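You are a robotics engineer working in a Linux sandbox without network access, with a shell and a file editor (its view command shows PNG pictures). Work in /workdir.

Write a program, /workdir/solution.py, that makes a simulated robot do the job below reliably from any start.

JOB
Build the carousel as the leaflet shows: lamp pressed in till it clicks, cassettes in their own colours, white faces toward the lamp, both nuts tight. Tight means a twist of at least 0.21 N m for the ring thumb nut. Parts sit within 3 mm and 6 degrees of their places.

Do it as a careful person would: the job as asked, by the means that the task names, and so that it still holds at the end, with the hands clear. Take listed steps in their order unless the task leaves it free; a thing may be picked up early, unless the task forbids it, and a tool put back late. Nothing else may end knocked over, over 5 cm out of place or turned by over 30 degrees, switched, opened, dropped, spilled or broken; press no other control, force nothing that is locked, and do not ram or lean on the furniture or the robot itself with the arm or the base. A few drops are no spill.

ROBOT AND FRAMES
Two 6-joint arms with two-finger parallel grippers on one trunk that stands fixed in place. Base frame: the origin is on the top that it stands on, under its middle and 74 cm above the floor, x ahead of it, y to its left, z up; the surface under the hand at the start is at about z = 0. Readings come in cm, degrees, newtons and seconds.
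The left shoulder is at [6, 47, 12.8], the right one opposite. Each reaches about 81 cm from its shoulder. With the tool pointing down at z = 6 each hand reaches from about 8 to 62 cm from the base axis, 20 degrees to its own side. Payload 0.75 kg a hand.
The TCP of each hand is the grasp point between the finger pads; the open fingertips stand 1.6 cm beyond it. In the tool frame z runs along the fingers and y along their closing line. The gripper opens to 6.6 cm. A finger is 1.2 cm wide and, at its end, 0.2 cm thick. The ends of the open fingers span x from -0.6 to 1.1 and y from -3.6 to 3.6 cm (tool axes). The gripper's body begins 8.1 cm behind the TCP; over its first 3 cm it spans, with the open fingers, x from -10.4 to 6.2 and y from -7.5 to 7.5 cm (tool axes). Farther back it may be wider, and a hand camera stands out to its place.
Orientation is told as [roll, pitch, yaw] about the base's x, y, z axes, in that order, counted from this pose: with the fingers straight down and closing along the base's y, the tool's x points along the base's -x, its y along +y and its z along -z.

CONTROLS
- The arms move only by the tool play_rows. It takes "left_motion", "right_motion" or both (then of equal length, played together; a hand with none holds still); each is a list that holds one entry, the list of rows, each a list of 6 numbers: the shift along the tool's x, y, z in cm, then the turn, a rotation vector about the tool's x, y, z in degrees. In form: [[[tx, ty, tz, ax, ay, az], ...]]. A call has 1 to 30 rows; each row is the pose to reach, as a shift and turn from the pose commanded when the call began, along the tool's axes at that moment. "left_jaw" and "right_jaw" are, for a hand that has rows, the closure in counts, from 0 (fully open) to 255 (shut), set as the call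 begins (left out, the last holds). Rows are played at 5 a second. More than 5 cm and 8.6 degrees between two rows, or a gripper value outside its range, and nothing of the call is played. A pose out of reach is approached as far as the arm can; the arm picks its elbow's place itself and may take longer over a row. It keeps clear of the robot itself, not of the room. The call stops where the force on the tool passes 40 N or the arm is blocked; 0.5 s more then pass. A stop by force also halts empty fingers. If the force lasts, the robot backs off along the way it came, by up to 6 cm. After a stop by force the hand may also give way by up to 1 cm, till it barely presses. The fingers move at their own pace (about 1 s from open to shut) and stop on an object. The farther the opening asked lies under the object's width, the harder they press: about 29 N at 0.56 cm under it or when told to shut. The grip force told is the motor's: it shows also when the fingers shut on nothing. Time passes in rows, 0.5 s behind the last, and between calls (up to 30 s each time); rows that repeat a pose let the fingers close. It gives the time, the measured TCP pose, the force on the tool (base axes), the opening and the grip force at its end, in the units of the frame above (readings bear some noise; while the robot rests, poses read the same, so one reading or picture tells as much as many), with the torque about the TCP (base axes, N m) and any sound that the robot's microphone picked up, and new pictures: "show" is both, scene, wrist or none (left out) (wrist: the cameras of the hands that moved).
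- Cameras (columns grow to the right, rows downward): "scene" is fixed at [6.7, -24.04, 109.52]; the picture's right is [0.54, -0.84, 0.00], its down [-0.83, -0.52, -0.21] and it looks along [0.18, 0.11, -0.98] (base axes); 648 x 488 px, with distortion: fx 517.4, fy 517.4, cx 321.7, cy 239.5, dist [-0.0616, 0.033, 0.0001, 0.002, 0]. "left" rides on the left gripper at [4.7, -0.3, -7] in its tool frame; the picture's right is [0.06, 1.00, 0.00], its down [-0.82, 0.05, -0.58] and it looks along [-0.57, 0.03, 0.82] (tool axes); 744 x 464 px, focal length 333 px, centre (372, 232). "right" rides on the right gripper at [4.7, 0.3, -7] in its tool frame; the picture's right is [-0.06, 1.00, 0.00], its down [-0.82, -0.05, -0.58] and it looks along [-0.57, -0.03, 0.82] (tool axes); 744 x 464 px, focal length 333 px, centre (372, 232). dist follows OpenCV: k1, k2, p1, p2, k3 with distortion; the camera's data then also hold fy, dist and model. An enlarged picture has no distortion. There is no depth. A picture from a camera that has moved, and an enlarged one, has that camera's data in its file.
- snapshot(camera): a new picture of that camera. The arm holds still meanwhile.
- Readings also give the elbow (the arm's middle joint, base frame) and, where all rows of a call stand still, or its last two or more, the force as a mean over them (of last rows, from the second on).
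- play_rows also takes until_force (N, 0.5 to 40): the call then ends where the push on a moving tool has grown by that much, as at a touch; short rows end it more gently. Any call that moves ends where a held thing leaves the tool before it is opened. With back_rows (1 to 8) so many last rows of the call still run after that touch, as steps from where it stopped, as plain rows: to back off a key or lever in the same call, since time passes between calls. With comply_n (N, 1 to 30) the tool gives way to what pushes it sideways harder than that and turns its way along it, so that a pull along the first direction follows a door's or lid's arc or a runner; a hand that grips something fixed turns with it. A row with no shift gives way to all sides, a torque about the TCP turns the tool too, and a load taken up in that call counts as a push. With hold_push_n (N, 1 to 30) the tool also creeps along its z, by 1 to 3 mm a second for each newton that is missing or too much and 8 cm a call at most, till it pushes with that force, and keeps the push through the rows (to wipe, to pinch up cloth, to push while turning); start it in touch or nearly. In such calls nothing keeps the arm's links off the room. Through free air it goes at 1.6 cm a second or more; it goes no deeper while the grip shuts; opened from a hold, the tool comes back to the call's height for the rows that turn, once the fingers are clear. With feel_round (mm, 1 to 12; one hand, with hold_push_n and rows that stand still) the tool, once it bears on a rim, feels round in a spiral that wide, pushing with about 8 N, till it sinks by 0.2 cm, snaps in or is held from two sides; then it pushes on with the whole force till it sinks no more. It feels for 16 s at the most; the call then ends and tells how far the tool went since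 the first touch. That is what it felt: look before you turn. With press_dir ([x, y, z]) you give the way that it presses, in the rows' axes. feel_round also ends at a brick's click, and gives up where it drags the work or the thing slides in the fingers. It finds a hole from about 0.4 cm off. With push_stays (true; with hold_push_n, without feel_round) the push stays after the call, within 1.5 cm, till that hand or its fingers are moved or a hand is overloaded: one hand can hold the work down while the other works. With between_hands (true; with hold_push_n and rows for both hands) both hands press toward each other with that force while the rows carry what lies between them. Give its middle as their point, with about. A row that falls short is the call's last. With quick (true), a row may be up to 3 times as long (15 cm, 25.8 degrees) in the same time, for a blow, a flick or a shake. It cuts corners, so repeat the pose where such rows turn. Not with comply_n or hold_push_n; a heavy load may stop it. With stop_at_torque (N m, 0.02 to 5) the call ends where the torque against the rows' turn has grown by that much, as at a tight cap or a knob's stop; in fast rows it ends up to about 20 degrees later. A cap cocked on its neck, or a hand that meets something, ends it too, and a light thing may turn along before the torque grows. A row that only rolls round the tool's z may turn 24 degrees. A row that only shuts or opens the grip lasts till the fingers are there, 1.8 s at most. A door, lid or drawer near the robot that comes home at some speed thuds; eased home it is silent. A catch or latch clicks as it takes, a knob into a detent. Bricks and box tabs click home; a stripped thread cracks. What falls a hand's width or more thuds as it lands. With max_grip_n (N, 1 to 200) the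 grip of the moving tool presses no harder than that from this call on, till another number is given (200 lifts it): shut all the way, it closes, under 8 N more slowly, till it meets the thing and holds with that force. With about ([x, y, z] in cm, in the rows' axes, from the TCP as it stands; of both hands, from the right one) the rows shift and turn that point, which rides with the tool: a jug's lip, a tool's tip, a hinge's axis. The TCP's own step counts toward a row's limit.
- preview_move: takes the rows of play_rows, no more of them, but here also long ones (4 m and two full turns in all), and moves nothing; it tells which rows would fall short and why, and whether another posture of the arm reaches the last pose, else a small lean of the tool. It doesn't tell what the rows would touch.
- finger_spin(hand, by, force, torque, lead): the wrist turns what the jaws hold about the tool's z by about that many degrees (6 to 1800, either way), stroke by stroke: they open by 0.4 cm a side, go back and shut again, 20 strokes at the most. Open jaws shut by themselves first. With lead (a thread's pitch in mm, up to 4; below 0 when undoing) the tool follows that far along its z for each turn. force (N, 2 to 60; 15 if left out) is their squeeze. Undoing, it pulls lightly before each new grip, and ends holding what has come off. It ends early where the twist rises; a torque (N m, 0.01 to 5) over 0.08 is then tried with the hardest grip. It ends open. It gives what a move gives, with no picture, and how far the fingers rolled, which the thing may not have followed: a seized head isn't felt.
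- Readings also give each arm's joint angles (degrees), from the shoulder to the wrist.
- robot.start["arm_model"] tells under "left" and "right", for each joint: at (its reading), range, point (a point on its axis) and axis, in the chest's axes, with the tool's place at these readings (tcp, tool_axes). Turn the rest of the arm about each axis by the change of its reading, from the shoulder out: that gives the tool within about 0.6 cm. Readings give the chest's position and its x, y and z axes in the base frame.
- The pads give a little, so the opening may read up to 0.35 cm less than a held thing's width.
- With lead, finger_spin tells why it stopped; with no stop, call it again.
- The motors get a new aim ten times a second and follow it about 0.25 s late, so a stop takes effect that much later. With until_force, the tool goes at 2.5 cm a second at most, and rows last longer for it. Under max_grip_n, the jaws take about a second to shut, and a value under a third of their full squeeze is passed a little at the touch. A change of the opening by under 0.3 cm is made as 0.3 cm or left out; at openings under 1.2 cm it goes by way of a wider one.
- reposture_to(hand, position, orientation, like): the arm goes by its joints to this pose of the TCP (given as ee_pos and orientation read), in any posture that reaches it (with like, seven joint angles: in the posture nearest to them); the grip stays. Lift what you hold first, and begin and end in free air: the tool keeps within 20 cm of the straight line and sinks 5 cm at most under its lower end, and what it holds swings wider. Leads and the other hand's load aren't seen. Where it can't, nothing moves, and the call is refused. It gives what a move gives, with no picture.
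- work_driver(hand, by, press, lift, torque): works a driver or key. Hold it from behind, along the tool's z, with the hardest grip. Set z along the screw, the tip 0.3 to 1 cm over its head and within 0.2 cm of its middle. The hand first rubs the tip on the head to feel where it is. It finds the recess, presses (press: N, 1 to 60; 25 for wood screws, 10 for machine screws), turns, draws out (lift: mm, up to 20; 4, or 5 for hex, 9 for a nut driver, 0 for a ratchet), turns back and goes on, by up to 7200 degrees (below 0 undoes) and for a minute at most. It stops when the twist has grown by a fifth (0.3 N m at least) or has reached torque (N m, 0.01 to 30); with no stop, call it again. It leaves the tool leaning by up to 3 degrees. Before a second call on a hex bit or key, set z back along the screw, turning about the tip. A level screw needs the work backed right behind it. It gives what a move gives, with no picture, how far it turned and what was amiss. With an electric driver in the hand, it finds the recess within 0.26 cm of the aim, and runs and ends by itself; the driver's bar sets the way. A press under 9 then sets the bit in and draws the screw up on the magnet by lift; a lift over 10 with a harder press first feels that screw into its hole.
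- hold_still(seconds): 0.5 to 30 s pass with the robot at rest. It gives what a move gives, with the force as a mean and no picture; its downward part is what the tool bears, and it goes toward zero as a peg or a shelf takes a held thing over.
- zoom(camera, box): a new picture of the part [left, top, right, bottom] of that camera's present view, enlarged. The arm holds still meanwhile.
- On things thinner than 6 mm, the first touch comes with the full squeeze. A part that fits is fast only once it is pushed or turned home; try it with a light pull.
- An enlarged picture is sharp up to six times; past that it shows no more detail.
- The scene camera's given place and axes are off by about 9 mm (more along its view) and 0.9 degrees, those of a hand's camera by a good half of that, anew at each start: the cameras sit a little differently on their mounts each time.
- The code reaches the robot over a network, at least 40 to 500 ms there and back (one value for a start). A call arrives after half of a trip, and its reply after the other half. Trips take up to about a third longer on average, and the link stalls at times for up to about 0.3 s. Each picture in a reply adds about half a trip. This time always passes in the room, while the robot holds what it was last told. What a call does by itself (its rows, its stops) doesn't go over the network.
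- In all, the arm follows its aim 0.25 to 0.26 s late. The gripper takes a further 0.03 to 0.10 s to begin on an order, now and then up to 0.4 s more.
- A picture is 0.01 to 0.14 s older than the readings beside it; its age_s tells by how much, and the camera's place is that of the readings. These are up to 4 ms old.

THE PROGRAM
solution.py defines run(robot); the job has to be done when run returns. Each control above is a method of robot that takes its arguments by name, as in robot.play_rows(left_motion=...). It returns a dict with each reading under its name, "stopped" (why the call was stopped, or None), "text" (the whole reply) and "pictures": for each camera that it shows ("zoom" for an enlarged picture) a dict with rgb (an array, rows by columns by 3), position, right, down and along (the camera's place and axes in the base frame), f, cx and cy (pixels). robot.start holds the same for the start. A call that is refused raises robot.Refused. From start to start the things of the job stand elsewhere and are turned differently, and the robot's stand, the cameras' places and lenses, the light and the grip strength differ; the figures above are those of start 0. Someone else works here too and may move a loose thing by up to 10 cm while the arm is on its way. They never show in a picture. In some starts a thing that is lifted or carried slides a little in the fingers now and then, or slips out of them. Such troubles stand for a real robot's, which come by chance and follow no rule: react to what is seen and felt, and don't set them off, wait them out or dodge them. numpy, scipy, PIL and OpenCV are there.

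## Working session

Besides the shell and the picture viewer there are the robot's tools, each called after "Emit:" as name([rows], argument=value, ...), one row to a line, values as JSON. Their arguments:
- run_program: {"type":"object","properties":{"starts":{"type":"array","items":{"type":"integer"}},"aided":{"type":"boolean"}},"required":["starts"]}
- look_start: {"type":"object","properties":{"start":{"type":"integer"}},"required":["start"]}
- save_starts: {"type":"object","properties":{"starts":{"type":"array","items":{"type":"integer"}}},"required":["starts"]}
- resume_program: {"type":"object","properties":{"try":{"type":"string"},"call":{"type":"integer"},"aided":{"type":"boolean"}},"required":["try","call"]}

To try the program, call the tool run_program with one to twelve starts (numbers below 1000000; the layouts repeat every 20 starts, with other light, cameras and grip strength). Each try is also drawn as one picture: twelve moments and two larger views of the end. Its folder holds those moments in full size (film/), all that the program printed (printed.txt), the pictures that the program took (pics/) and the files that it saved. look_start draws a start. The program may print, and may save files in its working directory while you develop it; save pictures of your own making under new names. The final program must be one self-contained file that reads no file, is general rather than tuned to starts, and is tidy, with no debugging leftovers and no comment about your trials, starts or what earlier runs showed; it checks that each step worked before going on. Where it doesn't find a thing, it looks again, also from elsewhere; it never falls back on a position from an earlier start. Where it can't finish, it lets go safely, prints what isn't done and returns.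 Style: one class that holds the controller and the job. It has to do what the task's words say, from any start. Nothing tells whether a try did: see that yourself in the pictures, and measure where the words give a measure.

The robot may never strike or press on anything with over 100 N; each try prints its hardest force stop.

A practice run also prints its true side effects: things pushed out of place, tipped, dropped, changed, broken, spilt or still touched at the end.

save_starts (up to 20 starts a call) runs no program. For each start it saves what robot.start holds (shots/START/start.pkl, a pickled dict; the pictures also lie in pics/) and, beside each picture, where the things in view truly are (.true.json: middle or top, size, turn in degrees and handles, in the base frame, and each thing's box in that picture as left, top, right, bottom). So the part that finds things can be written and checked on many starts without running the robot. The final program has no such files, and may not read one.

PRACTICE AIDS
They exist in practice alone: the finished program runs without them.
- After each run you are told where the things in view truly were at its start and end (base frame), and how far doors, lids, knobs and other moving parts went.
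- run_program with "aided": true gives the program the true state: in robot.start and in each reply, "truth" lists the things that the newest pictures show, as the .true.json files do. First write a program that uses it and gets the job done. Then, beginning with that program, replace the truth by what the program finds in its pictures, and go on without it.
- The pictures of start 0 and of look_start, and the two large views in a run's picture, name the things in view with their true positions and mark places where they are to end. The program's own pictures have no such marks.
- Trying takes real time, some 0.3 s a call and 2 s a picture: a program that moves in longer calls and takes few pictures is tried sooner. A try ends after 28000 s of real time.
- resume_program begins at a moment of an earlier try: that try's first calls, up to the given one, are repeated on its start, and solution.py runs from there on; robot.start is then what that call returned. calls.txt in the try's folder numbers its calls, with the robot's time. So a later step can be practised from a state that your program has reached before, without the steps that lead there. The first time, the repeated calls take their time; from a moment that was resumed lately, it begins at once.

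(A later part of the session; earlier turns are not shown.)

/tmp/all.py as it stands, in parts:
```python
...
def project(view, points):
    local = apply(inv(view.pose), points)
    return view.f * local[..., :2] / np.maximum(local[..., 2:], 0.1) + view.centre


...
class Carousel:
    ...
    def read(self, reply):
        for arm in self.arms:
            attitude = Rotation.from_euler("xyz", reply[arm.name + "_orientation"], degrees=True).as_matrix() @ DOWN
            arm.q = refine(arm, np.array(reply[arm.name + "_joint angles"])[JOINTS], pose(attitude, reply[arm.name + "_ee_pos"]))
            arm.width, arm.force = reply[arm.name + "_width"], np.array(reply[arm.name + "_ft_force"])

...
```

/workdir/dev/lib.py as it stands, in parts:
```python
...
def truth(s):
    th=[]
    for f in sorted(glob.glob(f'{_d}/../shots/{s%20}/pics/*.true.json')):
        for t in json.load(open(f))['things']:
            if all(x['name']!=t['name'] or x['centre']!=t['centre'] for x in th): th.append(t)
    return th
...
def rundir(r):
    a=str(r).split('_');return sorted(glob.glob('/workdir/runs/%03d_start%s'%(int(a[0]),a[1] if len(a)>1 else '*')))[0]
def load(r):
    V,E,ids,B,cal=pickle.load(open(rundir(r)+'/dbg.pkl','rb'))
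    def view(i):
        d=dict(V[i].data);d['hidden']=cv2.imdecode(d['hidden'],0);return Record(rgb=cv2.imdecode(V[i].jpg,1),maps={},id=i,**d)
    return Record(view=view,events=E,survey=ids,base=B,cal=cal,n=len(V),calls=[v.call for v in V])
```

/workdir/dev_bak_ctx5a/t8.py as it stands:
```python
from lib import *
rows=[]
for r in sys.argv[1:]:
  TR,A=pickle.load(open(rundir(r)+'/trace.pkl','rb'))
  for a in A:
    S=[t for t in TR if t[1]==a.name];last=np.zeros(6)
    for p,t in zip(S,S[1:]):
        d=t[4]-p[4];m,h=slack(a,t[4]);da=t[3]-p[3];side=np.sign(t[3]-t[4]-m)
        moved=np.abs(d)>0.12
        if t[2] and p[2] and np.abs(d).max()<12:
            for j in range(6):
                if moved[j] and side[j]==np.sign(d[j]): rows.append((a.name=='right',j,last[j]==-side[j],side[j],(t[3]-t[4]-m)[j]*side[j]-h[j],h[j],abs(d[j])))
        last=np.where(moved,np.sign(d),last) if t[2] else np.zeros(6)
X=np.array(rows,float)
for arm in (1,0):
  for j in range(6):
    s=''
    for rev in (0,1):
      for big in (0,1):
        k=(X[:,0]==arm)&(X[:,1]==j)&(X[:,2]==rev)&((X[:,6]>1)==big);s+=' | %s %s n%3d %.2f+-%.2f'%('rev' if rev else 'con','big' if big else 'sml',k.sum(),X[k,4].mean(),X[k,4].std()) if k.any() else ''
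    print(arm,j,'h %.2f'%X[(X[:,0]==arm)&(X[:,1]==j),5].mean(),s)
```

```bash
cd /workdir && cat dev/p6_ctrl.py
```

```text
# ---------------------------------------------------------------- the controller and the job

class Carousel:
    """Drives the robot's arms and cameras, and builds the carousel with them."""

    def __init__(self, robot):
        self.robot = robot
        self.left, self.right = self.arms = [make_arm(name, robot.start) for name in ("left", "right")]
        self.read(robot.start)
        for arm in self.arms:
            arm.aim = arm.q + slack(arm, arm.q)[0]
        self.base = make_thing("base", base_model())
        self.lamp, self.sleeve, self.ring = make_lamp(), make_sleeve(), make_ring()
        self.cassettes = [make_cassette(colour) for colour in SLOT_ANGLES]
        self.nuts = [make_nut("first nut", 1), make_nut("second nut", -1)]
        self.parts = [self.lamp, *self.cassettes, self.sleeve, self.ring, *self.nuts]
        self.scene = Record(error=np.eye(4), tint=np.ones(3))
        self.sightings, self.views, self.clicked, self.reply = [], [], False, None

    # ------------------------------------------------------------ moving

    def read(self, reply):
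        for arm in self.arms:
            attitude = Rotation.from_euler("xyz", reply[arm.name + "_orientation"], degrees=True).as_matrix() @ DOWN
            arm.q = refine(arm, np.array(reply[arm.name + "_joint angles"])[JOINTS], pose(attitude, reply[arm.name + "_ee_pos"]))
            arm.width, arm.force = reply[arm.name + "_width"], np.array(reply[arm.name + "_ft_force"])

    def call(self, control, **arguments):
        reply = getattr(self.robot, control)(**arguments)
        self.read(reply)
        sounds = reply["text"].partition("heard:")[2].partition("\n")[0]
        self.clicked |= "snap" in sounds or "click" in sounds
        return reply

    def play(self, arm, aims, opening=None, **options):
        """Play joint commands as rows; False if the call was stopped."""
        if opening is not None:
            options[arm.name + "_jaw"] = int(np.clip(round((OPEN - opening) / OPEN * 255), 0, 255))
        for first in range(0, len(aims), 20):
            origin = inv(forward(arm, arm.aim)[0])
            steps = [origin @ forward(arm, aim)[0] for aim in aims[first:first + 20]]
            options[arm.name + "_motion"] = [[[*map(float, step[:3, 3]), *map(float, rotvec(step))] for step in steps]]
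            self.reply = self.call("play_rows", **options)
            arm.aim = aims[first:first + 20][-1]
            if self.reply["stopped"]:
                arm.aim = arm.q + slack(arm, arm.q)[0]
                return False
        return True

    def follow(self, arm, path, rest=0, **options):
        """Lead the joints along a path, each commanded beyond it by its friction's slack."""
        middle, half = slack(arm, arm.q)
        side, last, aims = np.zeros(6), arm.q, []
        for q in path:
            going = np.abs(q - last) > 0.05
            side, last = np.where(going, np.sign(q - last), side), np.where(going, q, last)
            middle, half = slack(arm, q)
            aims.append(last + middle + half * side)
        start = arm.q
        done = self.play(arm, spaced(arm, [arm.aim] + aims) + aims[-1:] * rest, **options)
        if done:
            middle, half = slack(arm, arm.q)
            offset = arm.aim - arm.q - middle
            offset += 0.6 * (side * (arm.q - start) > 0.25) * (half * side - offset)
            arm.aim = arm.q + middle + np.clip(offset, -half, half)
        return done

    def move(self, arm, T, pace=3.0, pivot=(0, 0, 0), **options):
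        """Move the tool to T so that its pivot goes in a straight line, `pace` cm a row."""
        start, path = tool_pose(arm) @ shift(*pivot), [arm.q]
        step = gap(within_reach(arm, T, pivot, 1.1) @ shift(*pivot), start)
        count = int(max(2, np.ceil(norm(step[:3]) / pace), np.ceil(norm(step[3:]) / 6)))
        for share in np.linspace(0, 1, count + 1)[1:]:
            between = nudge(start, step * share) @ shift(*-np.array(pivot))
            path.append(solve(arm, within_reach(arm, between, pivot, 1.4), path[-1]))
            if path[-1] is None:
                raise Trouble(f"the {arm.name} arm can't reach {T[:3, 3].round()}")
        return self.follow(arm, path[1:], **options)

    def swing(self, arm, T, **options):
        """Move the tool to T by its joints, at an evenly changing height and clear of the fixtures."""
        goal, start = solve(arm, T), tool_pose(arm)
        if goal is None:
            raise Trouble(f"the {arm.name} arm can't reach {T[:3, 3].round()}")
        path, count = [], int(max(2, np.abs(goal - arm.q).max() / 7.5, norm(gap(T, start)[:3]) / 3.5))
        for share in np.linspace(0, 1, count + 1)[1:]:
            q = arm.q + (goal - arm.q) * share
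            between = tool_pose(arm, q)
            between[2, 3] = max(between[2, 3], start[2, 3] + (T[2, 3] - start[2, 3]) * share)
            clear = solve(arm, kept_clear(arm, between), q)
            path.append(q if clear is None else clear)
        return self.follow(arm, path, **options)

    def settle(self, arm, T, point=(0, 0, 0), within=0.07, tries=4):
        """Step down to T, correcting on the way, until a point that rides with the tool lies where T puts it.

        Coming from above leaves the joints' friction set for going on straight down.
        """
        for _ in range(tries):
            for height in (0.5, 0.25, 0):
                self.move(arm, shift(z=height) @ T, pivot=point)
            miss = gap(T @ shift(*point), tool_pose(arm) @ shift(*point))
            if norm(miss[:2]) < within and (norm(miss[3:]) < 8 * within or stretch(arm, T) > 1):
                break

    def descend(self, arm, T, pace, newtons):
        """Go down to T, on past the joints' friction but not past an obstacle; how far above T the tool stays."""
        newtons += 2.5 * np.clip(stretch(arm, T) + 6.5, 0, 5)
        above = tool_pose(arm)[2, 3] - T[2, 3] + 0.5
        while not self.move(arm, T, pace, until_force=newtons):
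            before, above = above, tool_pose(arm)[2, 3] - T[2, 3]
            if above > before - 0.2 or above < 0.3:
                return above
        return 0.0

    def push(self, arm, newtons, point):
        """Press straight down for a moment through a point in the tool's frame, then ease off."""
        relaxed = arm.q + slack(arm, arm.q)[0]
        beyond = strain(arm, [0, 0, -newtons], point)
        self.play(arm, spaced(arm, [arm.aim] + [relaxed + beyond * share for share in (0.25, 0.5, 0.7, 0.85, 1, 1, 1)]))
        self.play(arm, spaced(arm, [arm.aim] + [arm.q + slack(arm, arm.q)[0] + beyond * share for share in (0.5, 0)]))

    def roll(self, arm, angle, step=24.0, rest=0, **options):
        """Turn the tool about its own axis alone, `step` degrees a row; False if the call was stopped."""
        count = int(np.ceil(abs(angle) / step))
        rows = [[0, 0, 0, 0, 0, float(wrap(angle * min(k + 1, count) / count))] for k in range(count + rest)]
        self.reply = self.call("play_rows", **{arm.name + "_motion": [rows]}, **options)
        arm.aim = arm.q + slack(arm, arm.q)[0] if self.reply["stopped"] else arm.aim + [0, 0, 0, 0, 0, angle]
        return not self.reply["stopped"]

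    def grip(self, arm, opening, **options):
        self.play(arm, [arm.aim], opening, **options)

    # ------------------------------------------------------------ looking

    def look(self, arm):
        picture = self.robot.snapshot(camera=arm.name)["pictures"][arm.name]
        view = make_view(picture)
        view.arm, view.tint, view.width = arm, arm.tint, arm.width
        arm.q = view.q = refine(arm, arm.q, view.pose @ inv(arm.told_mount))
        self.place_view(view)
        hide_fingers(view, view.tool, arm.width)
        return view

    def place_view(self, view):
        view.tool = tool_pose(view.arm, view.q)
        view.pose = view.tool @ view.arm.mount

    def look_from_above(self):
        view = make_view(self.robot.snapshot(camera="scene")["pictures"]["scene"])
        view.pose, view.tint = self.scene.error @ view.pose, self.scene.tint
        for arm in self.arms:
            T, _, joints = forward(arm, arm.q + arm.offsets)
            spine = [joints[0], joints[1], joints[2], joints[4], apply(T, [0, 0, -7])]
            for a, b in zip(spine, spine[1:]):
                hide(view, project(view, np.array([a, b])), int(3.5 * view.f / norm(b - view.pose[:3, 3])))
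        return view

    def viewpoint(self, arm, target, facing, pitch, distance):
        """A tool pose from which the clear part of the hand's picture is filled by the target."""
        T = hand_pose((0, 0, 0), facing, pitch)
        T[:3, 3] = target - apply(T, arm.mount[:3, 3] + distance * unit(np.array([-0.28, 0, 1])))
        return within_reach(arm, T, apply(inv(T), target))

    def find_fingers(self, arm):
        """See where the camera sits on its gripper."""
        self.play(arm, [arm.aim], 3.0, show="wrist")
        picture = self.reply["pictures"][arm.name]
        arm.told_mount = arm.mount = inv(forward(arm, arm.q)[0]) @ camera_pose(picture)
        for opening in (3.0, OPEN):
            self.grip(arm, opening)
            view = make_view(self.robot.snapshot(camera=arm.name)["pictures"][arm.name])
            view.pose = arm.mount
            found = fit(view, fingers_model(arm.width), np.eye(4), [0.5] * 6, 40)
            if found.share > 0.5:
                self.sightings.append(Record(arm=arm, q=None, seen=inv(view.pose) @ found.pose))
                arm.mount = shift(*-found.pose[:3, 3]) @ arm.mount

    def calibrate(self):
        """Find the joint offsets and camera mounts that best agree with all sightings; gives the worst misfit."""
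        anchor = level(self.base.pose)

        def misfit(x):
            for arm, own in zip(self.arms, x[:24].reshape(2, 12)):
                arm.offsets, arm.mount = own[:6], nudge(arm.told_mount, own[6:])
            self.base.pose = nudge(anchor, np.r_[x[24:26], 0, 0, 0, x[26]])
            misses = [x[:24] / np.tile(np.repeat([1.5, 3.0, 0.4, 0.5], 3), 2), x[24:] / 20]
            for s in self.sightings:
                if s.q is None:
                    misses.append(gap(s.arm.mount @ s.seen, np.eye(4)) / np.repeat([0.05, 0.5], 3))
                else:
                    misses.append(gap(tool_pose(s.arm, s.q) @ s.arm.mount @ s.seen, self.base.pose) / np.repeat([0.06, 0.15], 3))
            return np.concatenate(misses)

        best = least_squares(misfit, np.zeros(27), max_nfev=8)
        return np.abs(misfit(best.x)[27:]).max(initial=0)
```

```bash
cd /workdir && sed -n 1,270p dev/p7_job.py
```

```text
    # ------------------------------------------------------------ surveying the bench

    def park(self, *arms):
        for arm in arms:
            self.travel(arm, hand_pose(arm.shoulder * [1, 1, 0] + [17, -4 * arm.side, 30], 0))

    def balance(self, view, T, owner):
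        """Take a camera's colour cast from the base's grey plate."""
        pixels = project(view, apply(T, np.r_[round_about(4.2, PLATE_TOP, 24), round_about(5.4, PLATE_TOP, 24)]))
        if shows(view, pixels).sum() > 12:
            grey = np.median(pick(view.rgb, pixels[shows(view, pixels)]), 0) + 1
            owner.tint[:] = np.clip(grey / grey.mean(), 0.85, 1.15)
            view.maps = {}

    def look_round(self, arm, turned=0):
        """Pictures of the bench on an arm's side."""
        views = []
        for azimuth, out, facing in LOOKOUTS[arm.name]:
            position = arm.shoulder * [1, 1, 0] + polar(out, -arm.side * (azimuth + turned / 4), 30)
            self.travel(arm, hand_pose(position, -arm.side * (azimuth + facing + turned), 4), rest=1)
            views.append(self.look(arm))
        self.park(arm)
        return views

    def look_everywhere(self):
        """Yields new pictures of the bench: from above, then from both hands, from more and more sides."""
        self.park(*self.arms)
        yield [self.look_from_above()]
        for turned in (0, 30, -30):
            yield self.look_round(self.right, turned) + self.look_round(self.left, turned)

    def place_base(self, T):
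        self.base.pose = T
        for part in self.parts:
            if part.seat is not None:
                part.pose = T @ part.seat

    def search_base(self):
        """Find roughly where the base stands."""
        for views in self.look_everywhere():
            found = best_of(*(find_base(view, self.base.shape, TABLE[::3]) for view in views))
            if found.share > 0.3:
                return self.place_base(level(found.pose))
        raise Trouble("the base was not found")

    def sight_base(self, arm, facing, pitch, distance):
        """Look at the base from one side; the picture and the base's fit in it."""
        facing += heading(self.base.pose[:3, 3] - arm.shoulder)
        self.travel(arm, self.viewpoint(arm, apply(self.base.pose, [0, 0, PLATE_TOP]), facing, pitch, distance), rest=2)
        view = self.look(arm)
        found = fit(view, self.base.shape, self.base.pose, [2, 2, 2, 4, 4, 4], 14)
        if found.share < 0.6:
            found = best_of(found, find_base(view, self.base.shape, level(self.base.pose)[:3, 3] + grid(14, 1)))
        return view, found

    def learn_arms(self):
        """Calibrate both arms on the base; False if the sightings disagree, as when the base was moved meanwhile."""
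        self.sightings, self.views = [s for s in self.sightings if s.q is None], []
        for arm in (self.right, self.left):
            seen = 0
            for shot in BASE_SHOTS[arm.name]:
                view, found = self.sight_base(arm, *shot)
                self.views.append(view)
                if found.share > 0.45:
                    seen += 1
                    self.balance(view, found.pose, arm)
                    self.sightings.append(Record(arm=arm, q=view.q, seen=inv(view.pose) @ found.pose))
                    if self.calibrate() > 12:
                        return False
            if seen < len(BASE_SHOTS[arm.name]) / 2:
                return False
            self.views += self.look_round(arm)
        return True

    def survey(self):
        """Calibrate the arms and cameras, and find the base and the parts."""
        for arm in self.arms:
            self.park(arm)
            self.find_fingers(arm)
        for _ in range(4):
            self.search_base()
            if self.learn_arms():
                break
        else:
            raise Trouble("the arms could not be calibrated")
        for view in self.views:
            self.place_view(view)
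        overhead = self.look_from_above()
        found = find_base(overhead, self.base.shape, self.base.pose[:3, 3] + grid(5, 1))
        if found.share > 0.3:
            self.balance(overhead, found.pose, self.scene)
            self.scene.error = shift(*(self.base.pose[:3, 3] - found.pose[:3, 3]))
            overhead.pose = self.scene.error @ overhead.pose
        self.views.append(overhead)
        for part in self.parts:
            self.locate(part, self.views)

    def locate(self, thing, views):
        """Find a thing in these views, on the bench or on the carousel, but not where its twin is."""
        cells = TABLE.copy()
        on_base = norm(cells - self.base.pose[:3, 3]) < 10.5
        cells[on_base, 2] = PLATE_TOP
        if self.sleeve.seat is not None:
            cells = np.r_[cells, TABLE[on_base] + [0, 0, POST_TOP + 0.3]]
        for nut in self.nuts:
            if thing in self.nuts and nut is not thing and nut.pose is not None:
                cells = cells[norm(cells[:, :2] - nut.pose[:2, 3]) > 2.2]
        found = find(thing, views, cells)
        thing.pose, thing.tumbled = (found.pose, found.tumbled) if found else (None, False)
        thing.view, thing.failed = None, []
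        return found is not None

    def search(self, thing):
        """Look for a thing afresh."""
        views = []
        for more in self.look_everywhere():
            views += more
            if len(views) > 1 and self.locate(thing, views):
                self.views = views[:7]
                return
        raise Trouble(f"the {thing.name} was not found")

    # ------------------------------------------------------------ choosing grasps

    def room(self, T, opening, thing):
        """How much room the gripper has at T: from the other things, the posts, the bench, the leaflet and the mast."""
        own = gripper_points(opening)
        points = apply(T, own)
        local = apply(inv(self.base.pose), points)
        posts = np.maximum(norm(np.c_[np.abs(local[:, 0]) - PITCH_RADIUS, local[:, 1]]) - 0.75, local[:, 2] - STUD_TOP)
        rooms = [distance_to(other, other.pose, points) for other in self.parts
                 if other is not thing and other.pose is not None and (other is not self.ring or other.seat is None)]
        return min(*rooms, *fixtures(points), points[own[:, 2] < -1, 2].min() - 1.5, np.inf if thing in self.nuts else posts.min())

    def drawback(self, arm, T, opening, thing):
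        """How awkward a tool pose is; infinite if the arm can't take it."""
        q = solve(arm, T) if stretch(arm, T) < 1 else None
        if q is None or abs(q[5]) > 160:
            return np.inf
        posture = abs(q[5]) / 200 + max(0, 25 - q[4]) / 5 + max(0, abs(q[3]) - 60) / 20
        return 2.5 * max(0, stretch(arm, T) + 1.2) + posture + 12 * max(0, 0.5 - self.room(T, opening, thing))

    def best_goal(self, arm, thing, grip, goals):
        """Of the poses that would do for a thing held thus, the least awkward, and how awkward it is."""
        costs = [self.drawback(arm, goal @ inv(grip), span(thing, inv(grip)) + 0.8, thing) for goal in goals]
        return goals[int(np.argmin(costs))], min(costs)

    def plan(self, thing, place, arms):
        """The best arm and grasp for a thing at a place, and whether it can go straight into the carousel from there."""
        options = []
        for grasp, cost in grasps_for(thing, place):
            T = place @ grasp
            cost += sum(2 * ramp(abs(T[:3, 1] @ tried[:3, 1]), 0.7, 0.95) * ramp(norm(gap(T, tried)[:3]), 2, 1)
                        for tried in thing.failed)
            if T[2, 3] < 4 and thing is not self.ring and thing.view is not None:
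                cost += 30 * clutter(thing.view, thing, grasp)
            options += [(cost + 2.5 * max(0, stretch(arm, T) + 1.2), cost, arm, grasp) for arm in arms if stretch(arm, T) < 1]
        best = Record(cost=np.inf, arm=None, grasp=None, direct=False)
        detour = DETOUR * (1 + 2 * thing.detours)
        goals = [self.base.pose @ goal for goal in thing.goals[::1 + len(thing.goals) // 10]]
        for bound, cost, arm, grasp in sorted(options, key=lambda option: option[0]):
            plain = arm is self.right and (thing is self.lamp or thing is self.ring or grasp[2, 2] < -0.999)
            if bound + detour * (not plain) >= best.cost - 0.1:
                continue
            cost += self.drawback(arm, place @ grasp, gape(thing, grasp), thing)
            onward = self.best_goal(arm, thing, inv(grasp), goals)[1] / 4 if plain and cost < best.cost else np.inf
            direct = onward < detour + 2
            cost += onward if direct else detour + 2 * plain
            if cost < best.cost:
                best = Record(cost=cost, arm=arm, grasp=grasp, direct=direct)
        return best

    # ------------------------------------------------------------ carrying

    def rise(self, arm):
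        """Go straight up until the hand and its load are above everything on the bench."""
        for _ in range(3):
            now, pivot = tool_pose(arm), lowest(arm)
            if apply(now, pivot)[2] > CLEAR_HEIGHT - 0.8 or self.move(arm, raised(arm, now), pivot=pivot):
                return
            self.holds(arm)

    def travel(self, arm, T, **options):
        """Rise and swing over to T, or to above it, with the other hand out of the way."""
        self.rise(arm)
        other = self.arms[arm is self.left]
        there = tool_pose(other)[:2, 3]
        near = norm(there - T[:2, 3]) < 32 and abs(there[1]) < 40
        if near or (other.side * there[1] < 12 and other.side * T[1, 3] > -12):
            self.park(other)
        if not self.swing(arm, raised(arm, T), **options) and not self.holds(arm):
            self.swing(arm, raised(arm, T), **options)

    def inspect(self, thing):
        """Look at a thing from above its grasp, a cassette also from the side; the arm that did, None if it isn't there."""
        for aside in (0,) if thing.round_sided else (7, -7, 10):
            plan = self.plan(thing, thing.pose, self.arms)
            if plan.arm is None:
                break
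            arm, T = plan.arm, thing.pose @ plan.grasp
            toward = np.sign(T[:3, 1] @ (arm.shoulder - T[:3, 3]))
            self.travel(arm, T @ shift(0.5, aside * toward, -12), opening=OPEN, rest=1)
            view = self.look(arm)
            found = recognise(view, thing, thing.pose, thing.tumbled, 2.1, [thing.pose])
            if found.share > 0.3:
                thing.pose, thing.view = same_way(thing, found.pose), view
                if thing.round_sided or facing_margin(view, thing, thing.pose) > 0.3:
                    return arm
        return None

    def take(self, arm, thing, grasp):
        """Close in on a thing, grip it and lift it clear; False if it isn't in the hand then."""
        T = thing.pose @ grasp
        up = [0, 0, 1] - T[2, 1] * T[:3, 1]
        self.travel(arm, shift(*4 * up) @ T, opening=max(gape(thing, grasp), 3.2))
        self.move(arm, shift(*4 * up) @ T, pivot=FINGERTIP, rest=1)
        found = refit(self.look(arm), thing.shape, thing.pose, spread_of(thing, thing.tumbled), 28)
        if found.share < 0.4 or norm(gap(found.pose @ grasp, T)[:3]) > 1.5:
            thing.failed.append(T)
            return False
        thing.pose, T = found.pose, found.pose @ grasp
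        top = apply(thing.pose, thing.shape.points)[:, 2].max()
        self.grip(arm, gape(thing, grasp))
        self.settle(arm, shift(*up * min(top + 0.4 - apply(T, FINGERTIP)[2], 4)) @ T, FINGERTIP, 0.15)
        if self.descend(arm, T, 0.8, 10) < 0.5:
            self.move(arm, T)
            self.grip(arm, 0)
        if abs(arm.width - span(thing, grasp)) > 0.5:
            self.grip(arm, gape(thing, grasp))
            thing.failed.append(T)
            return False
        thing.view, thing.failed, thing.not_at = None, [], []
        arm.load, arm.grip = thing, inv(tool_pose(arm)) @ thing.pose
        arm.grip = shift(y=-apply(arm.grip, grasp[:3, 3])[1]) @ arm.grip
        self.move(arm, shift(z=2.5) @ tool_pose(arm), 0.8, lowest(arm))
        return self.holds(arm)

    def holds(self, arm):
        """Whether the hand still has its load; one that was lost low down is expected there, else it must be sought."""
        if arm.load is not None and abs(arm.width - span(arm.load, inv(arm.grip))) > 0.6:
            last = tool_pose(arm) @ arm.grip
            arm.load.pose, arm.load = last if last[2, 3] < 4 else None, None
        return arm.load is not None

    def see_load(self, arm, view):
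        """Measure how the thing lies in the hand, also if it has slid there."""
        if not self.holds(arm):
            return False
        found = Record(share=0.0)
        for tilt in (0, 12, -12, 24, -24):
            if found.share < 0.5:
                start = view.tool @ turn(y=tilt) @ arm.grip
                found = best_of(found, refit(view, arm.load.shape, start, [0.4, 0.1, 0.4, 2, 4, 2], 50, about=view.tool))
        if found.share > 0.4:
            arm.grip = inv(view.tool) @ found.pose
        return found.share > 0.4

    def withdraw(self, arm, opening):
        self.grip(arm, min(OPEN, opening), max_grip_n=200)
        self.move(arm, shift(z=3.5) @ tool_pose(arm), 1.2, FINGERTIP, rest=1)

    def let_go(self, arm):
        thing, arm.load = arm.load, None
        thing.pose = tool_pose(arm) @ arm.grip
        self.withdraw(arm, span(thing, inv(arm.grip)) + 1.0)

    def free_spot(self):
        """A bare place on the bench that both hands reach well."""
        far = np.max([norm(TABLE[:, :2] - arm.shoulder[:2]) for arm in self.arms], 0)
```

```bash
cd /workdir && sed -n 271,510p dev/p7_job.py; cat dev/z_run.py
```

```text
        near = (far < 54) & (TABLE[:, 0] > MAST_RADIUS + 6)
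        cells, disc = TABLE[near], np.r_[round_about(1, 0), round_about(2.4, 0, 16), round_about(3.6, 0, 24)]
        cost = 20 * vote(self.views, cells, [("edge", disc, 1)])[0] + far[near] / 4
        for other in self.parts + [self.base]:
            if other.pose is not None and all(other is not arm.load for arm in self.arms):
                radius = np.ptp(apply(other.pose, other.shape.points)[:, :2], axis=0).max() / 2
                cost += 3 * np.maximum(0, 6 + radius - norm(cells[:, :2] - apply(other.pose, other.shape.middle)[:2]))
        return cells[cost.argmin()]

    def set_down(self, arm):
        """Stand the thing in the hand upright on a free spot."""
        thing, spot = arm.load, self.free_spot()
        goal = min((shift(*spot) @ turn(z=yaw) for yaw in range(0, 360, 30)),
                   key=lambda place: self.drawback(arm, place @ inv(arm.grip), gape(thing, inv(arm.grip)), thing)
                   + (0 if thing.round_sided else self.plan(thing, place, [self.right]).cost))
        self.travel(arm, goal @ inv(arm.grip))
        if self.holds(arm):
            self.move(arm, shift(z=3) @ goal @ inv(arm.grip), pivot=lowest(arm), rest=1)
            self.see_load(arm, self.look(arm))
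        if self.holds(arm):
            self.settle(arm, shift(z=0.6) @ goal @ inv(arm.grip), tries=1)
            self.move(arm, shift(z=-0.6) @ goal @ inv(arm.grip), 0.15, until_force=4)
            self.let_go(arm)
        thing.tumbled, thing.detours = False, thing.detours + 1

    def fetch(self, thing):
        """Get a thing into the right hand, by way of a free spot if need be."""
        for _ in range(14):
            if thing.pose is None:
                self.search(thing)
            arm = self.inspect(thing)
            if arm is None:
                thing.not_at.append(apply(thing.pose, thing.shape.middle))
                thing.pose = None
                continue
            plan = self.plan(thing, thing.pose, [arm])
            if plan.arm is not None and self.take(arm, thing, plan.grasp):
                if plan.direct:
                    return
                self.set_down(arm)
        raise Trouble(f"the {thing.name} could not be picked up")

    # ------------------------------------------------------------ putting parts in

    def built(self, without=None):
        """The models and poses of what has been put together so far."""
        return [(part.shape, part.pose) for part in self.parts if part.seat is not None and part is not without]

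    def height(self, T):
        """How high a pose lies above the base's foot."""
        return (inv(self.base.pose) @ T)[2, 3]

    def see_base(self, view):
        """Measure where the base stands, by its top ring once that is on; False if it isn't about where it was."""
        mark, seat = (self.base, np.eye(4)) if self.ring.seat is None else (self.ring, self.ring.seat)
        load = [] if view.arm.load is None else [(view.arm.load.shape, view.tool @ view.arm.grip)]
        found = refit(view, mark.shape, mark.pose, [1, 1, 1, 1, 1, 3], 14, self.built(mark) + load)
        if found.share > 0.45:
            self.place_base(found.pose @ inv(seat))
        return found.share > 0.45

    def find_base_again(self):
        self.search_base()
        found = self.sight_base(self.right, 0, 0, 32)[1]
        if found.share > 0.3:
            self.place_base(found.pose)

    def over(self, goal, foot):
        """The right tool's pose that holds its load over a place on the base, its foot at this height."""
        return self.base.pose @ shift(z=foot - goal[2, 3]) @ goal @ inv(self.right.grip)

    def bring_over(self, thing, goal):
        """Hold the thing in the right hand exactly over its place; False if it or the base isn't seen as expected."""
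        arm, foot = self.right, thing.entry + 0.25
        T = self.over(goal, CLEAR_HEIGHT)
        self.travel(arm, T @ shift(y=3 * np.sign(T[:3, 1] @ (arm.shoulder - T[:3, 3]))), rest=1)
        view = self.look(arm)
        if not self.see_load(arm, view) or (thing in self.nuts and lean(arm.grip) < 173):
            if self.holds(arm):
                self.set_down(arm)
            return False
        if not self.see_base(view):
            self.find_base_again()
            return False
        self.move(arm, self.over(goal, max(foot + 0.8, 13)), 2.0, lowest(arm))
        self.move(arm, self.over(goal, foot + 0.8), 2.0, lowest(arm), rest=1)
        view = self.look(arm)
        if not self.holds(arm) or not self.see_base(view):
            return False
        if fit(view, thing.shape, view.tool @ arm.grip, [0.05] * 6, 0).share < 0.4:
            return False
        self.settle(arm, self.over(goal, foot), lowest(arm), thing.leeway)
        return self.holds(arm)

    def lower(self, thing, goal):
        """Lower the thing into its place; False if it stops on the rim."""
        self.descend(self.right, self.over(goal, goal[2, 3] - 0.25), 0.3, 12)
        depth = thing.entry - self.height(tool_pose(self.right) @ self.right.grip)
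        return depth > 0.45 * (thing.entry - goal[2, 3]) and self.holds(self.right)

    def in_place(self, thing, goal):
        """Look whether the thing sits in its place."""
        view = self.look(self.right)
        self.see_base(view)
        place, others = self.base.pose @ goal, self.built() + [(self.base.shape, self.base.pose)]
        found = refit(view, thing.shape, place, [0.3, 0.3, 0.5, 0.05, 0.05, 2], 28, others)
        if self.right.load is None and found.share > 0.4:
            thing.pose = found.pose
        return found.share > 0.4 and norm(gap(found.pose, place)[:3]) < 0.45

    def drop_in(self, thing, goal):
        """Put in a part that needs no force."""
        if not self.lower(thing, goal):
            return False
        self.let_go(self.right)
        return self.in_place(thing, goal)

    def press_in(self, lamp, goal):
        """Put the lamp into its socket and press ever harder until it clicks: first in the grip, then on its top."""
        arm, self.clicked = self.right, False
        if not (self.lower(lamp, goal) and self.in_place(lamp, goal) or self.clicked):
            return False
        for newtons in (12, 16, 20, 24):
            if not self.clicked and self.holds(arm):
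                self.push(arm, newtons, lowest(arm))
        attitude = tool_pose(arm)[:3, :3]
        if self.holds(arm):
            self.let_go(arm)
        else:
            self.withdraw(arm, lamp.width + 1.0)
        if not self.clicked and self.in_place(lamp, goal):
            tip = FINGERTIP + [0.3, 0, 0]
            top = pose(attitude, apply(lamp.pose, [0, 0, lamp.shape.size[2]])) @ shift(*-tip)
            self.grip(arm, 0)
            self.settle(arm, shift(z=0.6) @ top, tip)
            self.move(arm, top, 0.3, tip)
            for newtons in (16, 22, 28, 34):
                if not self.clicked:
                    self.push(arm, newtons, tip)
            self.withdraw(arm, 0)
        return self.clicked

    def regrip(self, nut):
        """Open, roll back and centre the hand on a nut on its stud; False if the nut isn't seen there."""
        arm = self.right
        self.grip(arm, nut.width + 1.1)
        self.roll(arm, -STROKE - arm.q[5])
        view, found, place = self.look(arm), Record(share=0.0), inv(self.base.pose) @ nut.pose
        self.see_base(view)
        for yaw in (0, 24, -24):
            if found.share < 0.55:
                start = self.base.pose @ place @ turn(z=yaw)
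                found = best_of(found, refit(view, nut.shape, start, [0.2, 0.2, 0.3, 1, 1, 8], 28))
        if found.share < 0.35:
            return False
        nut.pose = found.pose
        T = hand_pose(nut.pose[:3, 3] + [0, 0, NUT_HOLD], heading(-tool_pose(arm)[:3, 0]))
        for _ in range(4):
            self.move(arm, T)
            miss = gap(T, tool_pose(arm))
            if norm(miss[:2]) < 0.22 and abs(miss[2]) < 0.3:
                break
        return True

    def screw_on(self, nut, goal):
        """Start a nut on its stud, run it down with a light grip, and tighten it slowly with a firm one."""
        arm = self.right
        for below in (0, 0.3, 0.6, 0.8):
            if self.height(tool_pose(arm) @ arm.grip) > STUD_TOP - 0.4:
                self.move(arm, self.over(goal, STUD_TOP - below))
        if self.height(tool_pose(arm) @ arm.grip) > STUD_TOP - 0.2 or not self.holds(arm):
            return False
        self.roll(arm, max(10, STROKE - arm.q[5]), 12, stop_at_torque=TIGHT)
        place = self.base.pose @ shift(z=0.7) @ goal
        yaw = heading((tool_pose(arm) @ arm.grip)[:3, 0]) - heading(place[:3, 0])
        arm.load, nut.pose, tight = None, place @ turn(z=yaw), False
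        for _ in range(30):
            if not self.regrip(nut):
                nut.pose = None
                break
            start, seating = arm.q[5], self.height(nut.pose) < goal[2, 3] + 0.19
            self.grip(arm, 0, max_grip_n=200 if seating else 6)
            if abs(arm.width - nut.width) > 0.4:
                continue
            if seating:
                tight = not self.roll(arm, 120, 4, stop_at_torque=TIGHT)
            else:
                self.roll(arm, 2 * STROKE, stop_at_torque=0.15)
            nut.pose = nut.pose @ turn(z=start - arm.q[5])
            if tight:
                break
        self.withdraw(arm, nut.width + 1.1)
        if not tight and nut.pose is not None:
            raise Trouble(f"the {nut.name} could not be tightened")
        return tight

    def insert(self, thing):
        """Fetch a part and put it in, trying again until it is seen or felt to be home."""
        arm = self.right
        put_in = self.press_in if thing is self.lamp else self.screw_on if thing in self.nuts else self.drop_in
        for _ in range(8):
            if not self.holds(arm):
                self.fetch(thing)
            goals = [self.base.pose @ goal for goal in thing.goals]
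            goal = inv(self.base.pose) @ self.best_goal(arm, thing, arm.grip, goals)[0]
            if self.bring_over(thing, goal) and put_in(thing, goal):
                thing.seat, thing.pose = goal, self.base.pose @ goal
                return
        raise Trouble(f"the {thing.name} would not go in")

    # ------------------------------------------------------------ the job

    def clear_hands(self):
        """Put down whatever the hands hold and take them out of the way."""
        for arm in self.arms:
            try:
                if self.holds(arm):
                    self.set_down(arm)
                self.park(arm)
            except (Trouble, self.robot.Refused) as trouble:
                print(f"The {arm.name} hand could not be cleared: {trouble}.")

    def build(self):
        try:
            self.survey()
            for part in self.parts:
                self.insert(part)
            print("The carousel is built.")
        except (Trouble, self.robot.Refused) as trouble:
            missing = ", ".join(part.name for part in self.parts if part.seat is None)
            print(f"Stopped, because {trouble}. Not done: {missing}.")
        self.clear_hands()


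def run(robot):
    Carousel(robot).build()
```

```bash
cd /workdir && cat dev/dbg.py dev/s_all.py dev/s_drops.py dev/off.py dev/t7.py dev/t8.py dev/ed.py; cat an.py lg.sh
```

```text
# ---- development hooks
import pickle, traceback, inspect as _inspect
EVENTS, LINES, CLOCK = [], [], [0, 0]
def note(*a):
    LINES.append('%4d %6.1f ' % tuple(CLOCK) + ' '.join(np.array2string(x, precision=2, suppress_small=True, max_line_width=200) if isinstance(x, np.ndarray) else '%.2f' % x if isinstance(x, float) else str(x) for x in a))
    open('log.txt', 'a').write(LINES[-1] + '\n')
class Spy:
    def __init__(s, robot): s.r = robot; s.start = robot.start; s.Refused = robot.Refused
    def __getattr__(s, name):
        def f(**k):
            r = getattr(s.r, name)(**k); CLOCK[0] += 1; CLOCK[1] = r.get('clock', CLOCK[1])
            known = ('clock', 'left', 'right', 'chest')
            extra = [l for l in r['text'].split('\n') if l and not l.startswith(known)]
            if name not in ('snapshot', 'zoom') and (r['stopped'] or extra or name != 'play_rows'): note('   <', name, ' | '.join(extra).replace('the commanded pose now lies on the row\'s line, as far along as the tool got', '').replace('the force on the tool changed by as much as was asked', 'FORCE')[:500])
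            return r
        return f
_make_view, _fit, VIEWS = make_view, fit, []
def _freeze(v):
    l = v.live
    if l is not None: v.data = dict(f=l.f, centre=l.centre, size=l.size, pose=l.pose, tint=l.tint, hidden=cv2.imencode('.png', l.hidden)[1], tool=getattr(l, 'tool', None), arm=getattr(getattr(l, 'arm', None), 'name', 'scene'), q=getattr(l, 'q', None)); v.live = None
def make_view(p):
    for old in VIEWS[:-3]:
        if old.live is not None and not any(old.live is v for v in JOB[0].views) and JOB[0].lamp.pose is not None: _freeze(old)
    v = _make_view(p); v.id = len(VIEWS); VIEWS.append(Record(jpg=cv2.imencode('.png', v.rgb.astype(np.uint8))[1], call=CLOCK[0], live=v)); return v
JOB = []
def _event(view, shape, start, r, who, show):
    name = next((t.name for t in JOB[0].parts + [JOB[0].base] if t.shape is shape), 'fingers')
    EVENTS.append((view.id, name, who, start, r.pose, r.share, view.pose))
    if show: note('   fit', who, 'v%d' % view.id, name, r.share, gap(r.pose, start))
def fit(view, shape, start, *a, **k):
    r = _fit(view, shape, start, *a, **k)
    who = _inspect.stack(0)[1].function
    if who != 'refit': _event(view, shape, start, r, who, who not in ('recognise', 'find_fingers', 'sight_base', 'find_base'))
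    return r
_recognise = recognise
def recognise(view, thing, place, tumbled, reach, guesses=()):
    r = _recognise(view, thing, place, tumbled, reach, guesses)
    if len(guesses): _event(view, thing.shape, guesses[0], r, 'inspect', True)
    return r
_refit = refit
def refit(view, shape, start, *a, **k):
    r = _refit(view, shape, start, *a, **k); _event(view, shape, start, r, _inspect.stack(0)[1].function, True); return r
def spy_on(name):
    f = getattr(Carousel, name)
    def g(s, *a, **k):
        r = f(s, *a, **k)
        d = [x.name for x in a if hasattr(x, 'name')]
        if name == 'plan':
            if r.arm and _inspect.stack(0)[1].function == 'fetch': note(name, *d, r.arm.name, r.direct, r.cost, 'grasp', r.grasp[:3, 3], 'tilt', 180 - lean(r.grasp))
        elif name == 'settle':
            pt = a[2] if len(a) > 2 else (0, 0, 0); note('   settle', norm(gap(a[1] @ shift(*pt), tool_pose(a[0]) @ shift(*pt))[:2]) < .12, gap(a[1] @ shift(*pt), tool_pose(a[0]) @ shift(*pt)))
        elif name == 'locate': note(name, *d, r and a[0].pose[:3, 3], r and heading(a[0].pose[:3, 0]), r and lean(a[0].pose), a[0].tumbled and 'TUMBLED' or '')
        elif name == 'calibrate': note(name, r, s.left.offsets, s.right.offsets)
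        elif name == 'grip': note('   grip', a[1], '->', a[0].width)
        elif name == 'see_load': note('   load', r, *([a[0].grip[:3, 3], rotvec(a[0].grip)] if r else []), a[0].width)
        elif name == 'inspect': note(name, *d, r.name if r else False)
        else: note(name, *d, r, 'F', s.right.force)
        return r
    setattr(Carousel, name, g)
for _n in 'plan settle locate calibrate grip see_load inspect take set_down bring_over lower descend insert search free_spot push press_in screw_on regrip in_place drop_in find_base_again learn_arms'.split():
    if hasattr(Carousel, _n): spy_on(_n)
TRACE = []
_play = Carousel.play
def _p(s, arm, *a, **k):
    r = _play(s, arm, *a, **k); TRACE.append((CLOCK[0], arm.name, r, arm.aim.copy(), arm.q.copy(), arm.force.copy(), np.array(s.reply[arm.name + '_torque']))); return r
Carousel.play = _p
def checkpoint(job):
    d = {k: v for k, v in job.__dict__.items() if k not in ('robot', 'reply', 'views', 'insert', 'survey')}
    pickle.dump((d, [Record(**{**v.__dict__, 'maps': {}, 'rgb': v.rgb.astype(np.uint8), 'arm': None}) for v in job.views]), open('ck_%d.pkl' % CLOCK[0], 'wb')); note('CHECKPOINT')
def restore(job, path):
    d, job.views = pickle.load(open(path, 'rb'))
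    def merge(new, old, keys):
        for k in keys: setattr(new, k, getattr(old, k))
    twin = {o.name: n for n, o in zip(job.parts, d['parts'])}
    for n, o in zip(job.parts + [job.base], d['parts'] + [d['base']]):
        merge(n, o, ('pose', 'seat')); n.tumbled = getattr(o, 'tumbled', False)
    for n, o in zip(job.arms, d['arms']):
        merge(n, o, [k for k in o.__dict__ if k != 'load']); n.load = o.load and twin[o.load.name]
    job.scene = d['scene']; job.sightings = d['sightings']
    for s in job.sightings: s.arm = job.arms[s.arm.name == 'right']
    CLOCK[0] = int(path.split('_')[-1][:-4])
RESUME = None
def run(robot):
    t0 = time.time(); spy = Spy(robot)
    if RESUME: spy.start = {**pickle.load(open('/workdir/shots/0/start.pkl', 'rb')), **robot.start}
    job = Carousel(spy); JOB.append(job)
    if RESUME: restore(job, RESUME)
    try: script(job)
    except Exception: note(traceback.format_exc()[-900:]); print(LINES[-1].strip().split('\n')[-1])
    import resource; note('real', time.time() - t0, 'MB', resource.getrusage(0).ru_maxrss // 1024)
    pickle.dump((TRACE, [Record(**{**a.__dict__, 'load': None}) for a in job.arms]), open('trace.pkl', 'wb'))
    for v in VIEWS: _freeze(v)
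    pickle.dump((VIEWS, EVENTS, [v.id for v in job.views], job.base.pose, [(a.offsets, a.mount) for a in job.arms]), open('dbg.pkl', 'wb'))
def script(job):
    insert = job.insert
    job.insert = lambda part: part.seat is None and (checkpoint(job), insert(part))
    if RESUME: job.survey = lambda: None
    job.build()
def script(job):
    job.survey()
    rng = np.random.default_rng(int(abs(job.base.pose[0, 3]) * 10))
    for thing in [job.lamp, job.sleeve, *job.nuts, job.cassettes[1], job.cassettes[2], job.ring]:
        plan = job.plan(thing, thing.pose, job.arms)
        if plan.arm is None or not job.inspect(plan.arm, thing, thing.pose @ plan.grasp): continue
        plan = job.plan(thing, thing.pose, [plan.arm]); arm = plan.arm
        if not job.take(arm, thing, plan.grasp): continue
        h = rng.uniform(2, 12)
        T = within_reach(arm, shift(z=h) @ tool_pose(arm), lowest(arm))
        job.move(arm, T, pivot=lowest(arm))
        way = unit(np.array([25, -15, 0]) - T[:3, 3] * [1, 1, 0]) * [1, 0, 0]
        note('DROP', thing.name, h)
        job.move(arm, within_reach(arm, shift(-4, 0, 5) @ T, lowest(arm)), 1.5, opening=OPEN)
        arm.load = thing.pose = None
        job.rise(arm)
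    checkpoint(job)
    note('VIEWS from', len(VIEWS))
    for more in job.look_everywhere(): pass
    note('TRUTH'); pickle.dump(job.robot.snapshot(camera='scene').get('truth'), open('truth.pkl', 'wb'))
# offline job from a checkpoint: from off import *; job=offline('28_17',652)
import os,sys,glob,pickle,time
_d=os.path.dirname(os.path.abspath(__file__))
src=''.join(open(f).read() for f in sorted(glob.glob(_d+'/p[0-9]*.py')))
dbg=open(_d+'/dbg.py').read()
exec(compile(src+"\nCLOCK=[0,0]\n"+dbg[dbg.index('def restore'):dbg.index('RESUME = None')],'/tmp/all.py','exec'))
open('/tmp/all.py','w').write(src)
np.set_printoptions(precision=2,suppress=True,linewidth=170)
def offline(r,call):
    a=str(r).split('_');d=sorted(glob.glob('/workdir/runs/%03d_start%s'%(int(a[0]),a[1] if len(a)>1 else '*')))[0]
    job=Carousel(Record(start=pickle.load(open('/workdir/shots/%d/start.pkl'%(int(d.split('start')[1])%20),'rb'))))
    restore(job,d+'/ck_%d.pkl'%call);return job
# offline locate check: t7.py run_start [drop]  (prints only the doubtful ones unless drop)
from lib import *
for r in sys.argv[2:]:
    R=load(r);st=int(rundir(r).split('start')[1]);drop=sys.argv[1]=='drop'
    T=pickle.load(open(rundir(r)+'/truth.pkl','rb')) if drop else truth(st)
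    if drop:
        first=int(open(rundir(r)+'/log.txt').read().split('VIEWS from')[1].split()[0]);views=[R.view(i) for i in range(first,first+7)]
    else: views=[R.view(i) for i in R.survey if i<30]
    job=Carousel(Record(start=pickle.load(open('/workdir/shots/%d/start.pkl'%(st%20),'rb'))));job.base.pose=R.base
    out=[];t00=time.time()
    for t in job.parts:
        t0=time.time();ok=job.locate(t,views);n=t.name
        key={'lamp':'arc lamp','first nut':'nut','second nut':'nut'}.get(n,n.replace(' cassette',' strip'))
        c=[x for x in T if key in x['name']]
        if not ok: out.append('%s NOT FOUND %s'%(n,c and (c[0]['centre'],c[0].get('tilt'))));continue
        if not c: continue
        p=apply(t.pose,t.shape.middle);x=min(c,key=lambda x:norm(np.array(x['centre'])-p))
        e=p-x['centre']-(R.base[:3,3]-[x for x in T if 'base' in x['name']][0]['centre'])*[1,1,0]
        if t.tumbled or norm(e)>1.5 or abs(lean(t.pose)-x.get('tilt',0))>4 or x.get('tilt',0)>3:
            out.append('%s %s lean %.0f/%s yaw %.0f/%.0f %s %.1fs'%(n,e,lean(t.pose),x.get('tilt'),heading(t.pose[:3,0]),x['yaw'],'T'*t.tumbled,time.time()-t0))
    print(r,'%.0fs'%(time.time()-t00),*out,sep='\n   ' if out else ' ')
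# t8.py run thing : candidates of the tumbled search, drawn
from lib import *
r,name=sys.argv[1:3];R=load(r);first=int(open(rundir(r)+'/log.txt').read().split('VIEWS from')[1].split()[0]);views=[R.view(i) for i in range(first,first+7)]
t=[v for k,v in THINGS.items() if k.startswith(name)][0];ims=[]
for place in tumbled_places(t,views,TABLE):
    box=apply(place,t.shape.points[::7]);worth=[shows(v,project(v,box)).mean()**3*v.f/norm(box[0]-v.pose[:3,3]) for v in views]
    ids=[i for i in np.argsort(worth)[::-1][:3] if worth[i]>1];fits=[recognise(views[i],t,place,True,1.2) for i in ids]
    print(apply(place,t.shape.middle),place[:3,2],[(int(i),round(f.share,2),round(lean(f.pose)),round(support(t,[views[j] for j in ids],f.pose),2)) for i,f in zip(ids,fits)])
    for i,f in list(zip(ids,fits)):
        if len(ims)<9:
            px=project(views[i],box.mean(0))*2;ims.append(cv2.getRectSubPix(draw(views[i],[(t.shape,f.pose)],2),(400,340),tuple(map(float,px))))
ims+=[ims[0]*0]*(9-len(ims))
cv2.imwrite('/workdir/v/a.jpg',np.vstack([np.hstack(ims[i:i+3]) for i in range(0,9,3)]))
def sub(f,a,b,n=1):
    s=open(f).read(); assert s.count(a)>=1,(f,a); open(f,'w').write(s.replace(a,b) if n==0 else s.replace(a,b,n))
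def between(f,a,b,new):
    s=open(f).read(); i=s.index(a); j=s.index(b,i) if b else len(s); open(f,'w').write(s[:i]+new+s[j:])
# an.py RUN[_start] : anomalies of each start
import sys,glob,re
a=sys.argv[1].split('_');n=int(sys.argv[2]) if len(sys.argv)>2 else 14
for d in sorted(glob.glob('/workdir/runs/%03d_start%s'%(int(a[0]),a[1] if len(a)>1 else '*'))):
    try: L=open(d+'/log.txt').read().split('\n')
    except Exception: print(d[14:],'no log'); continue
    out=[];prev=''
    for l in L:
        s=re.sub(r' F \[[^]]*\]','',re.sub(' +',' ',l)).replace(' cassette','').strip()
        w=s.split(' ')
        bad=False
        if len(w)>3 and w[2]=='fit':
            m=re.search(r'v\d+ .*? (-?\d\.\d\d) \[(.*)\]',s);v=[float(x) for x in m[2].split()];sh=float(m[1]);d3=sum(x*x for x in v[:3])**.5
            lim={'see_load':.45,'see_base':.9,'take':.8,'inspect':1.8,'regrip':.5}.get(w[3],9)
            bad=sh<.45 or d3>lim or (w[3]=='see_load' and max(map(abs,v[3:]))>4)
            s=s[:s.index('[')]+str([round(x,1) for x in v]).replace(',','')
        elif 'False' in s and not s.split(' ')[2] in('plan','settle','locate'): bad=True
        elif len(w)>2 and w[2] in('search','stand_up','NOTE') or 'Error' in s or 'left the tool' in s or ('heard' in s and 'snap' not in s): bad=True
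        elif len(w)>2 and w[2]=='locate' and 'False' in s: bad=True
        elif 'stopped' in s and 'FORCE' not in s and 'torque grew' not in s: bad=True
        if bad: out.append(re.sub(r'^(\d+) \S+',r'\1',s)[:120])
    print('==',d[14:],re.sub(' +',' ',L[-2])[:60],len(out))
    for s in out[:n]: print('  ',s)
#!/bin/bash
# lg.sh run[_start] [from-pattern] [n] [width]
s='*'; [[ $1 == *_* ]] && s=${1#*_}
d=$(ls -d /workdir/runs/$(printf %03d ${1%%_*})_start$s | head -1)
awk -v p="${2:-plan}" '$0~p{f=1} f' $d/log.txt | grep -v -e calibrate -e 'settle True' -e '  grip ' | sed 's/  */ /g; s/ cassette//g; s/ F \[[^]]*\]//' | cut -c1-${4:-170} | head -${3:-60}
```

```bash
cd /workdir/dev && rm -f ../v/a.jpg && time python3 t8.py 30_21 lamp; python3 -c "
import pickle
for x in pickle.load(open('/workdir/runs/030_start21/truth.pkl','rb')):
    if 'lamp' in x['name'] or 'sleeve' in x['name']: print(x)
"; cat lib.py
```

```text
[41.95  6.43  3.9 ] [ 0.17 -0.98  0.  ] [(4, 0.29, 86, 0.03), (0, 0.38, 92, 0.07), (5, 0.34, 95, 0.04)]
[ 48.85 -10.65   1.85] [0.97 0.17 0.17] [(6, 0.42, 97, 0.15), (0, 0.39, 98, 0.23), (4, 0.36, 111, 0.36)]
[41.4   4.79  3.55] [ 0.41 -0.9  -0.17] [(6, 0.52, 82, 0.26), (4, 0.0, 101, 0.1), (0, 0.12, 77, 0.1)]
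[38.48 17.   12.3 ] [-0.34 -0.94  0.  ] [(0, 0.42, 89, 0.13), (4, 0.44, 94, 0.11), (5, 0.35, 93, 0.2)]
[41.55 -5.04  1.5 ] [0.5  0.87 0.  ] [(6, 0.56, 90, 0.24), (0, 0.41, 90, 0.09), (5, 0.38, 89, 0.04)]
[26.25  9.97  1.5 ] [-0.17  0.98  0.  ] [(6, 0.29, 73, 0.0), (0, 0.14, 93, 0.0), (5, 0.0, 90, 0.0)]
{'name': 'filter sleeve', 'centre': [37.3, 11.0, 6.1], 'size': [4.6, 4.6, 11.2], 'yaw': -135.0, 'tilt': 0, 'foot_top_z': [0.5, 11.7]}
{'name': 'arc lamp', 'centre': [42.8, 5.0, 2.4], 'size': [1.9, 1.9, 10.2], 'yaw': 177.0, 'tilt': 92, 'foot_top_z': [1.2, 3.6]}
import os,pickle,sys,json,glob,time
_d=os.path.dirname(os.path.abspath(__file__))
sys.path.insert(0,os.path.dirname(_d))
open('/tmp/all.py','w').write(''.join(open(_f).read() for _f in sorted(glob.glob(_d+'/p[0-9]*.py'))));exec(compile(open('/tmp/all.py').read(),'/tmp/all.py','exec'))
from mont import mont
np.set_printoptions(precision=2,suppress=True,linewidth=170)
def draw(view,items,scale=1,others=(),img=None,mask=False):
    im=cv2.resize(view.rgb.astype(np.uint8)[:,:,::-1],None,fx=scale,fy=scale,interpolation=cv2.INTER_CUBIC) if img is None else img
    if mask: im[cv2.resize(view.hidden,im.shape[1::-1])>0,2]=120
    for shape,T in items:
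        e=visible_edges(view,shape,T,others,3000)
        if not len(e.points): continue
        scan(e,4);m,s,_=match(e,T,0.9)
        for p,mm,ss in zip(e.pixels,m,s):
            q=(p+0.5)*scale-0.5
            cv2.circle(im,(int(q[0]*8),int(q[1]*8)),6,(0,255,0) if ss>0.5 and abs(mm)<1.2 else (255,0,255),-1,cv2.LINE_AA,3)
    return im
def truth(s):
    th=[]
    for f in sorted(glob.glob(f'{_d}/../shots/{s%20}/pics/*.true.json')):
        for t in json.load(open(f))['things']:
            if all(x['name']!=t['name'] or x['centre']!=t['centre'] for x in th): th.append(t)
    return th
def at(t): return shift(t['centre'][0],t['centre'][1],t['foot_top_z'][0])@turn(z=t['yaw'])
THINGS={t.name:t for t in [make_lamp(),make_sleeve(),make_ring(),make_nut('first nut',1),make_nut('second nut',-1),make_thing('base',base_model())]+[make_cassette(c) for c in SLOT_ANGLES]}
def rundir(r):
    a=str(r).split('_');return sorted(glob.glob('/workdir/runs/%03d_start%s'%(int(a[0]),a[1] if len(a)>1 else '*')))[0]
def load(r):
    V,E,ids,B,cal=pickle.load(open(rundir(r)+'/dbg.pkl','rb'))
    def view(i):
        d=dict(V[i].data);d['hidden']=cv2.imdecode(d['hidden'],0);return Record(rgb=cv2.imdecode(V[i].jpg,1),maps={},id=i,**d)
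    return Record(view=view,events=E,survey=ids,base=B,cal=cal,n=len(V),calls=[v.call for v in V])
real	0m6.324s
user	0m6.581s
sys	0m0.247s
```

```bash
cd /workdir/dev && cat > t9.py <<'E'
from lib import *
r='30_21';R=load(r);first=int(open(rundir(r)+'/log.txt').read().split('VIEWS from')[1].split()[0]);views=[R.view(i) for i in range(first,first+7)]
ims=[]
for v in views:
    px=project(v,np.array([42.8,5,2.4]))
    ims.append(cv2.resize(cv2.getRectSubPix(v.rgb[:,:,::-1].copy(),(200,170),tuple(map(float,px))),None,fx=2,fy=2,interpolation=cv2.INTER_CUBIC))
ims+=[ims[0]*0]
cv2.imwrite('/workdir/v/a.jpg',np.vstack([np.hstack(ims[i:i+4]) for i in range(0,8,4)]))
E
rm -f ../v/a.jpg; python3 t9.py
```

```text
(no output)
```

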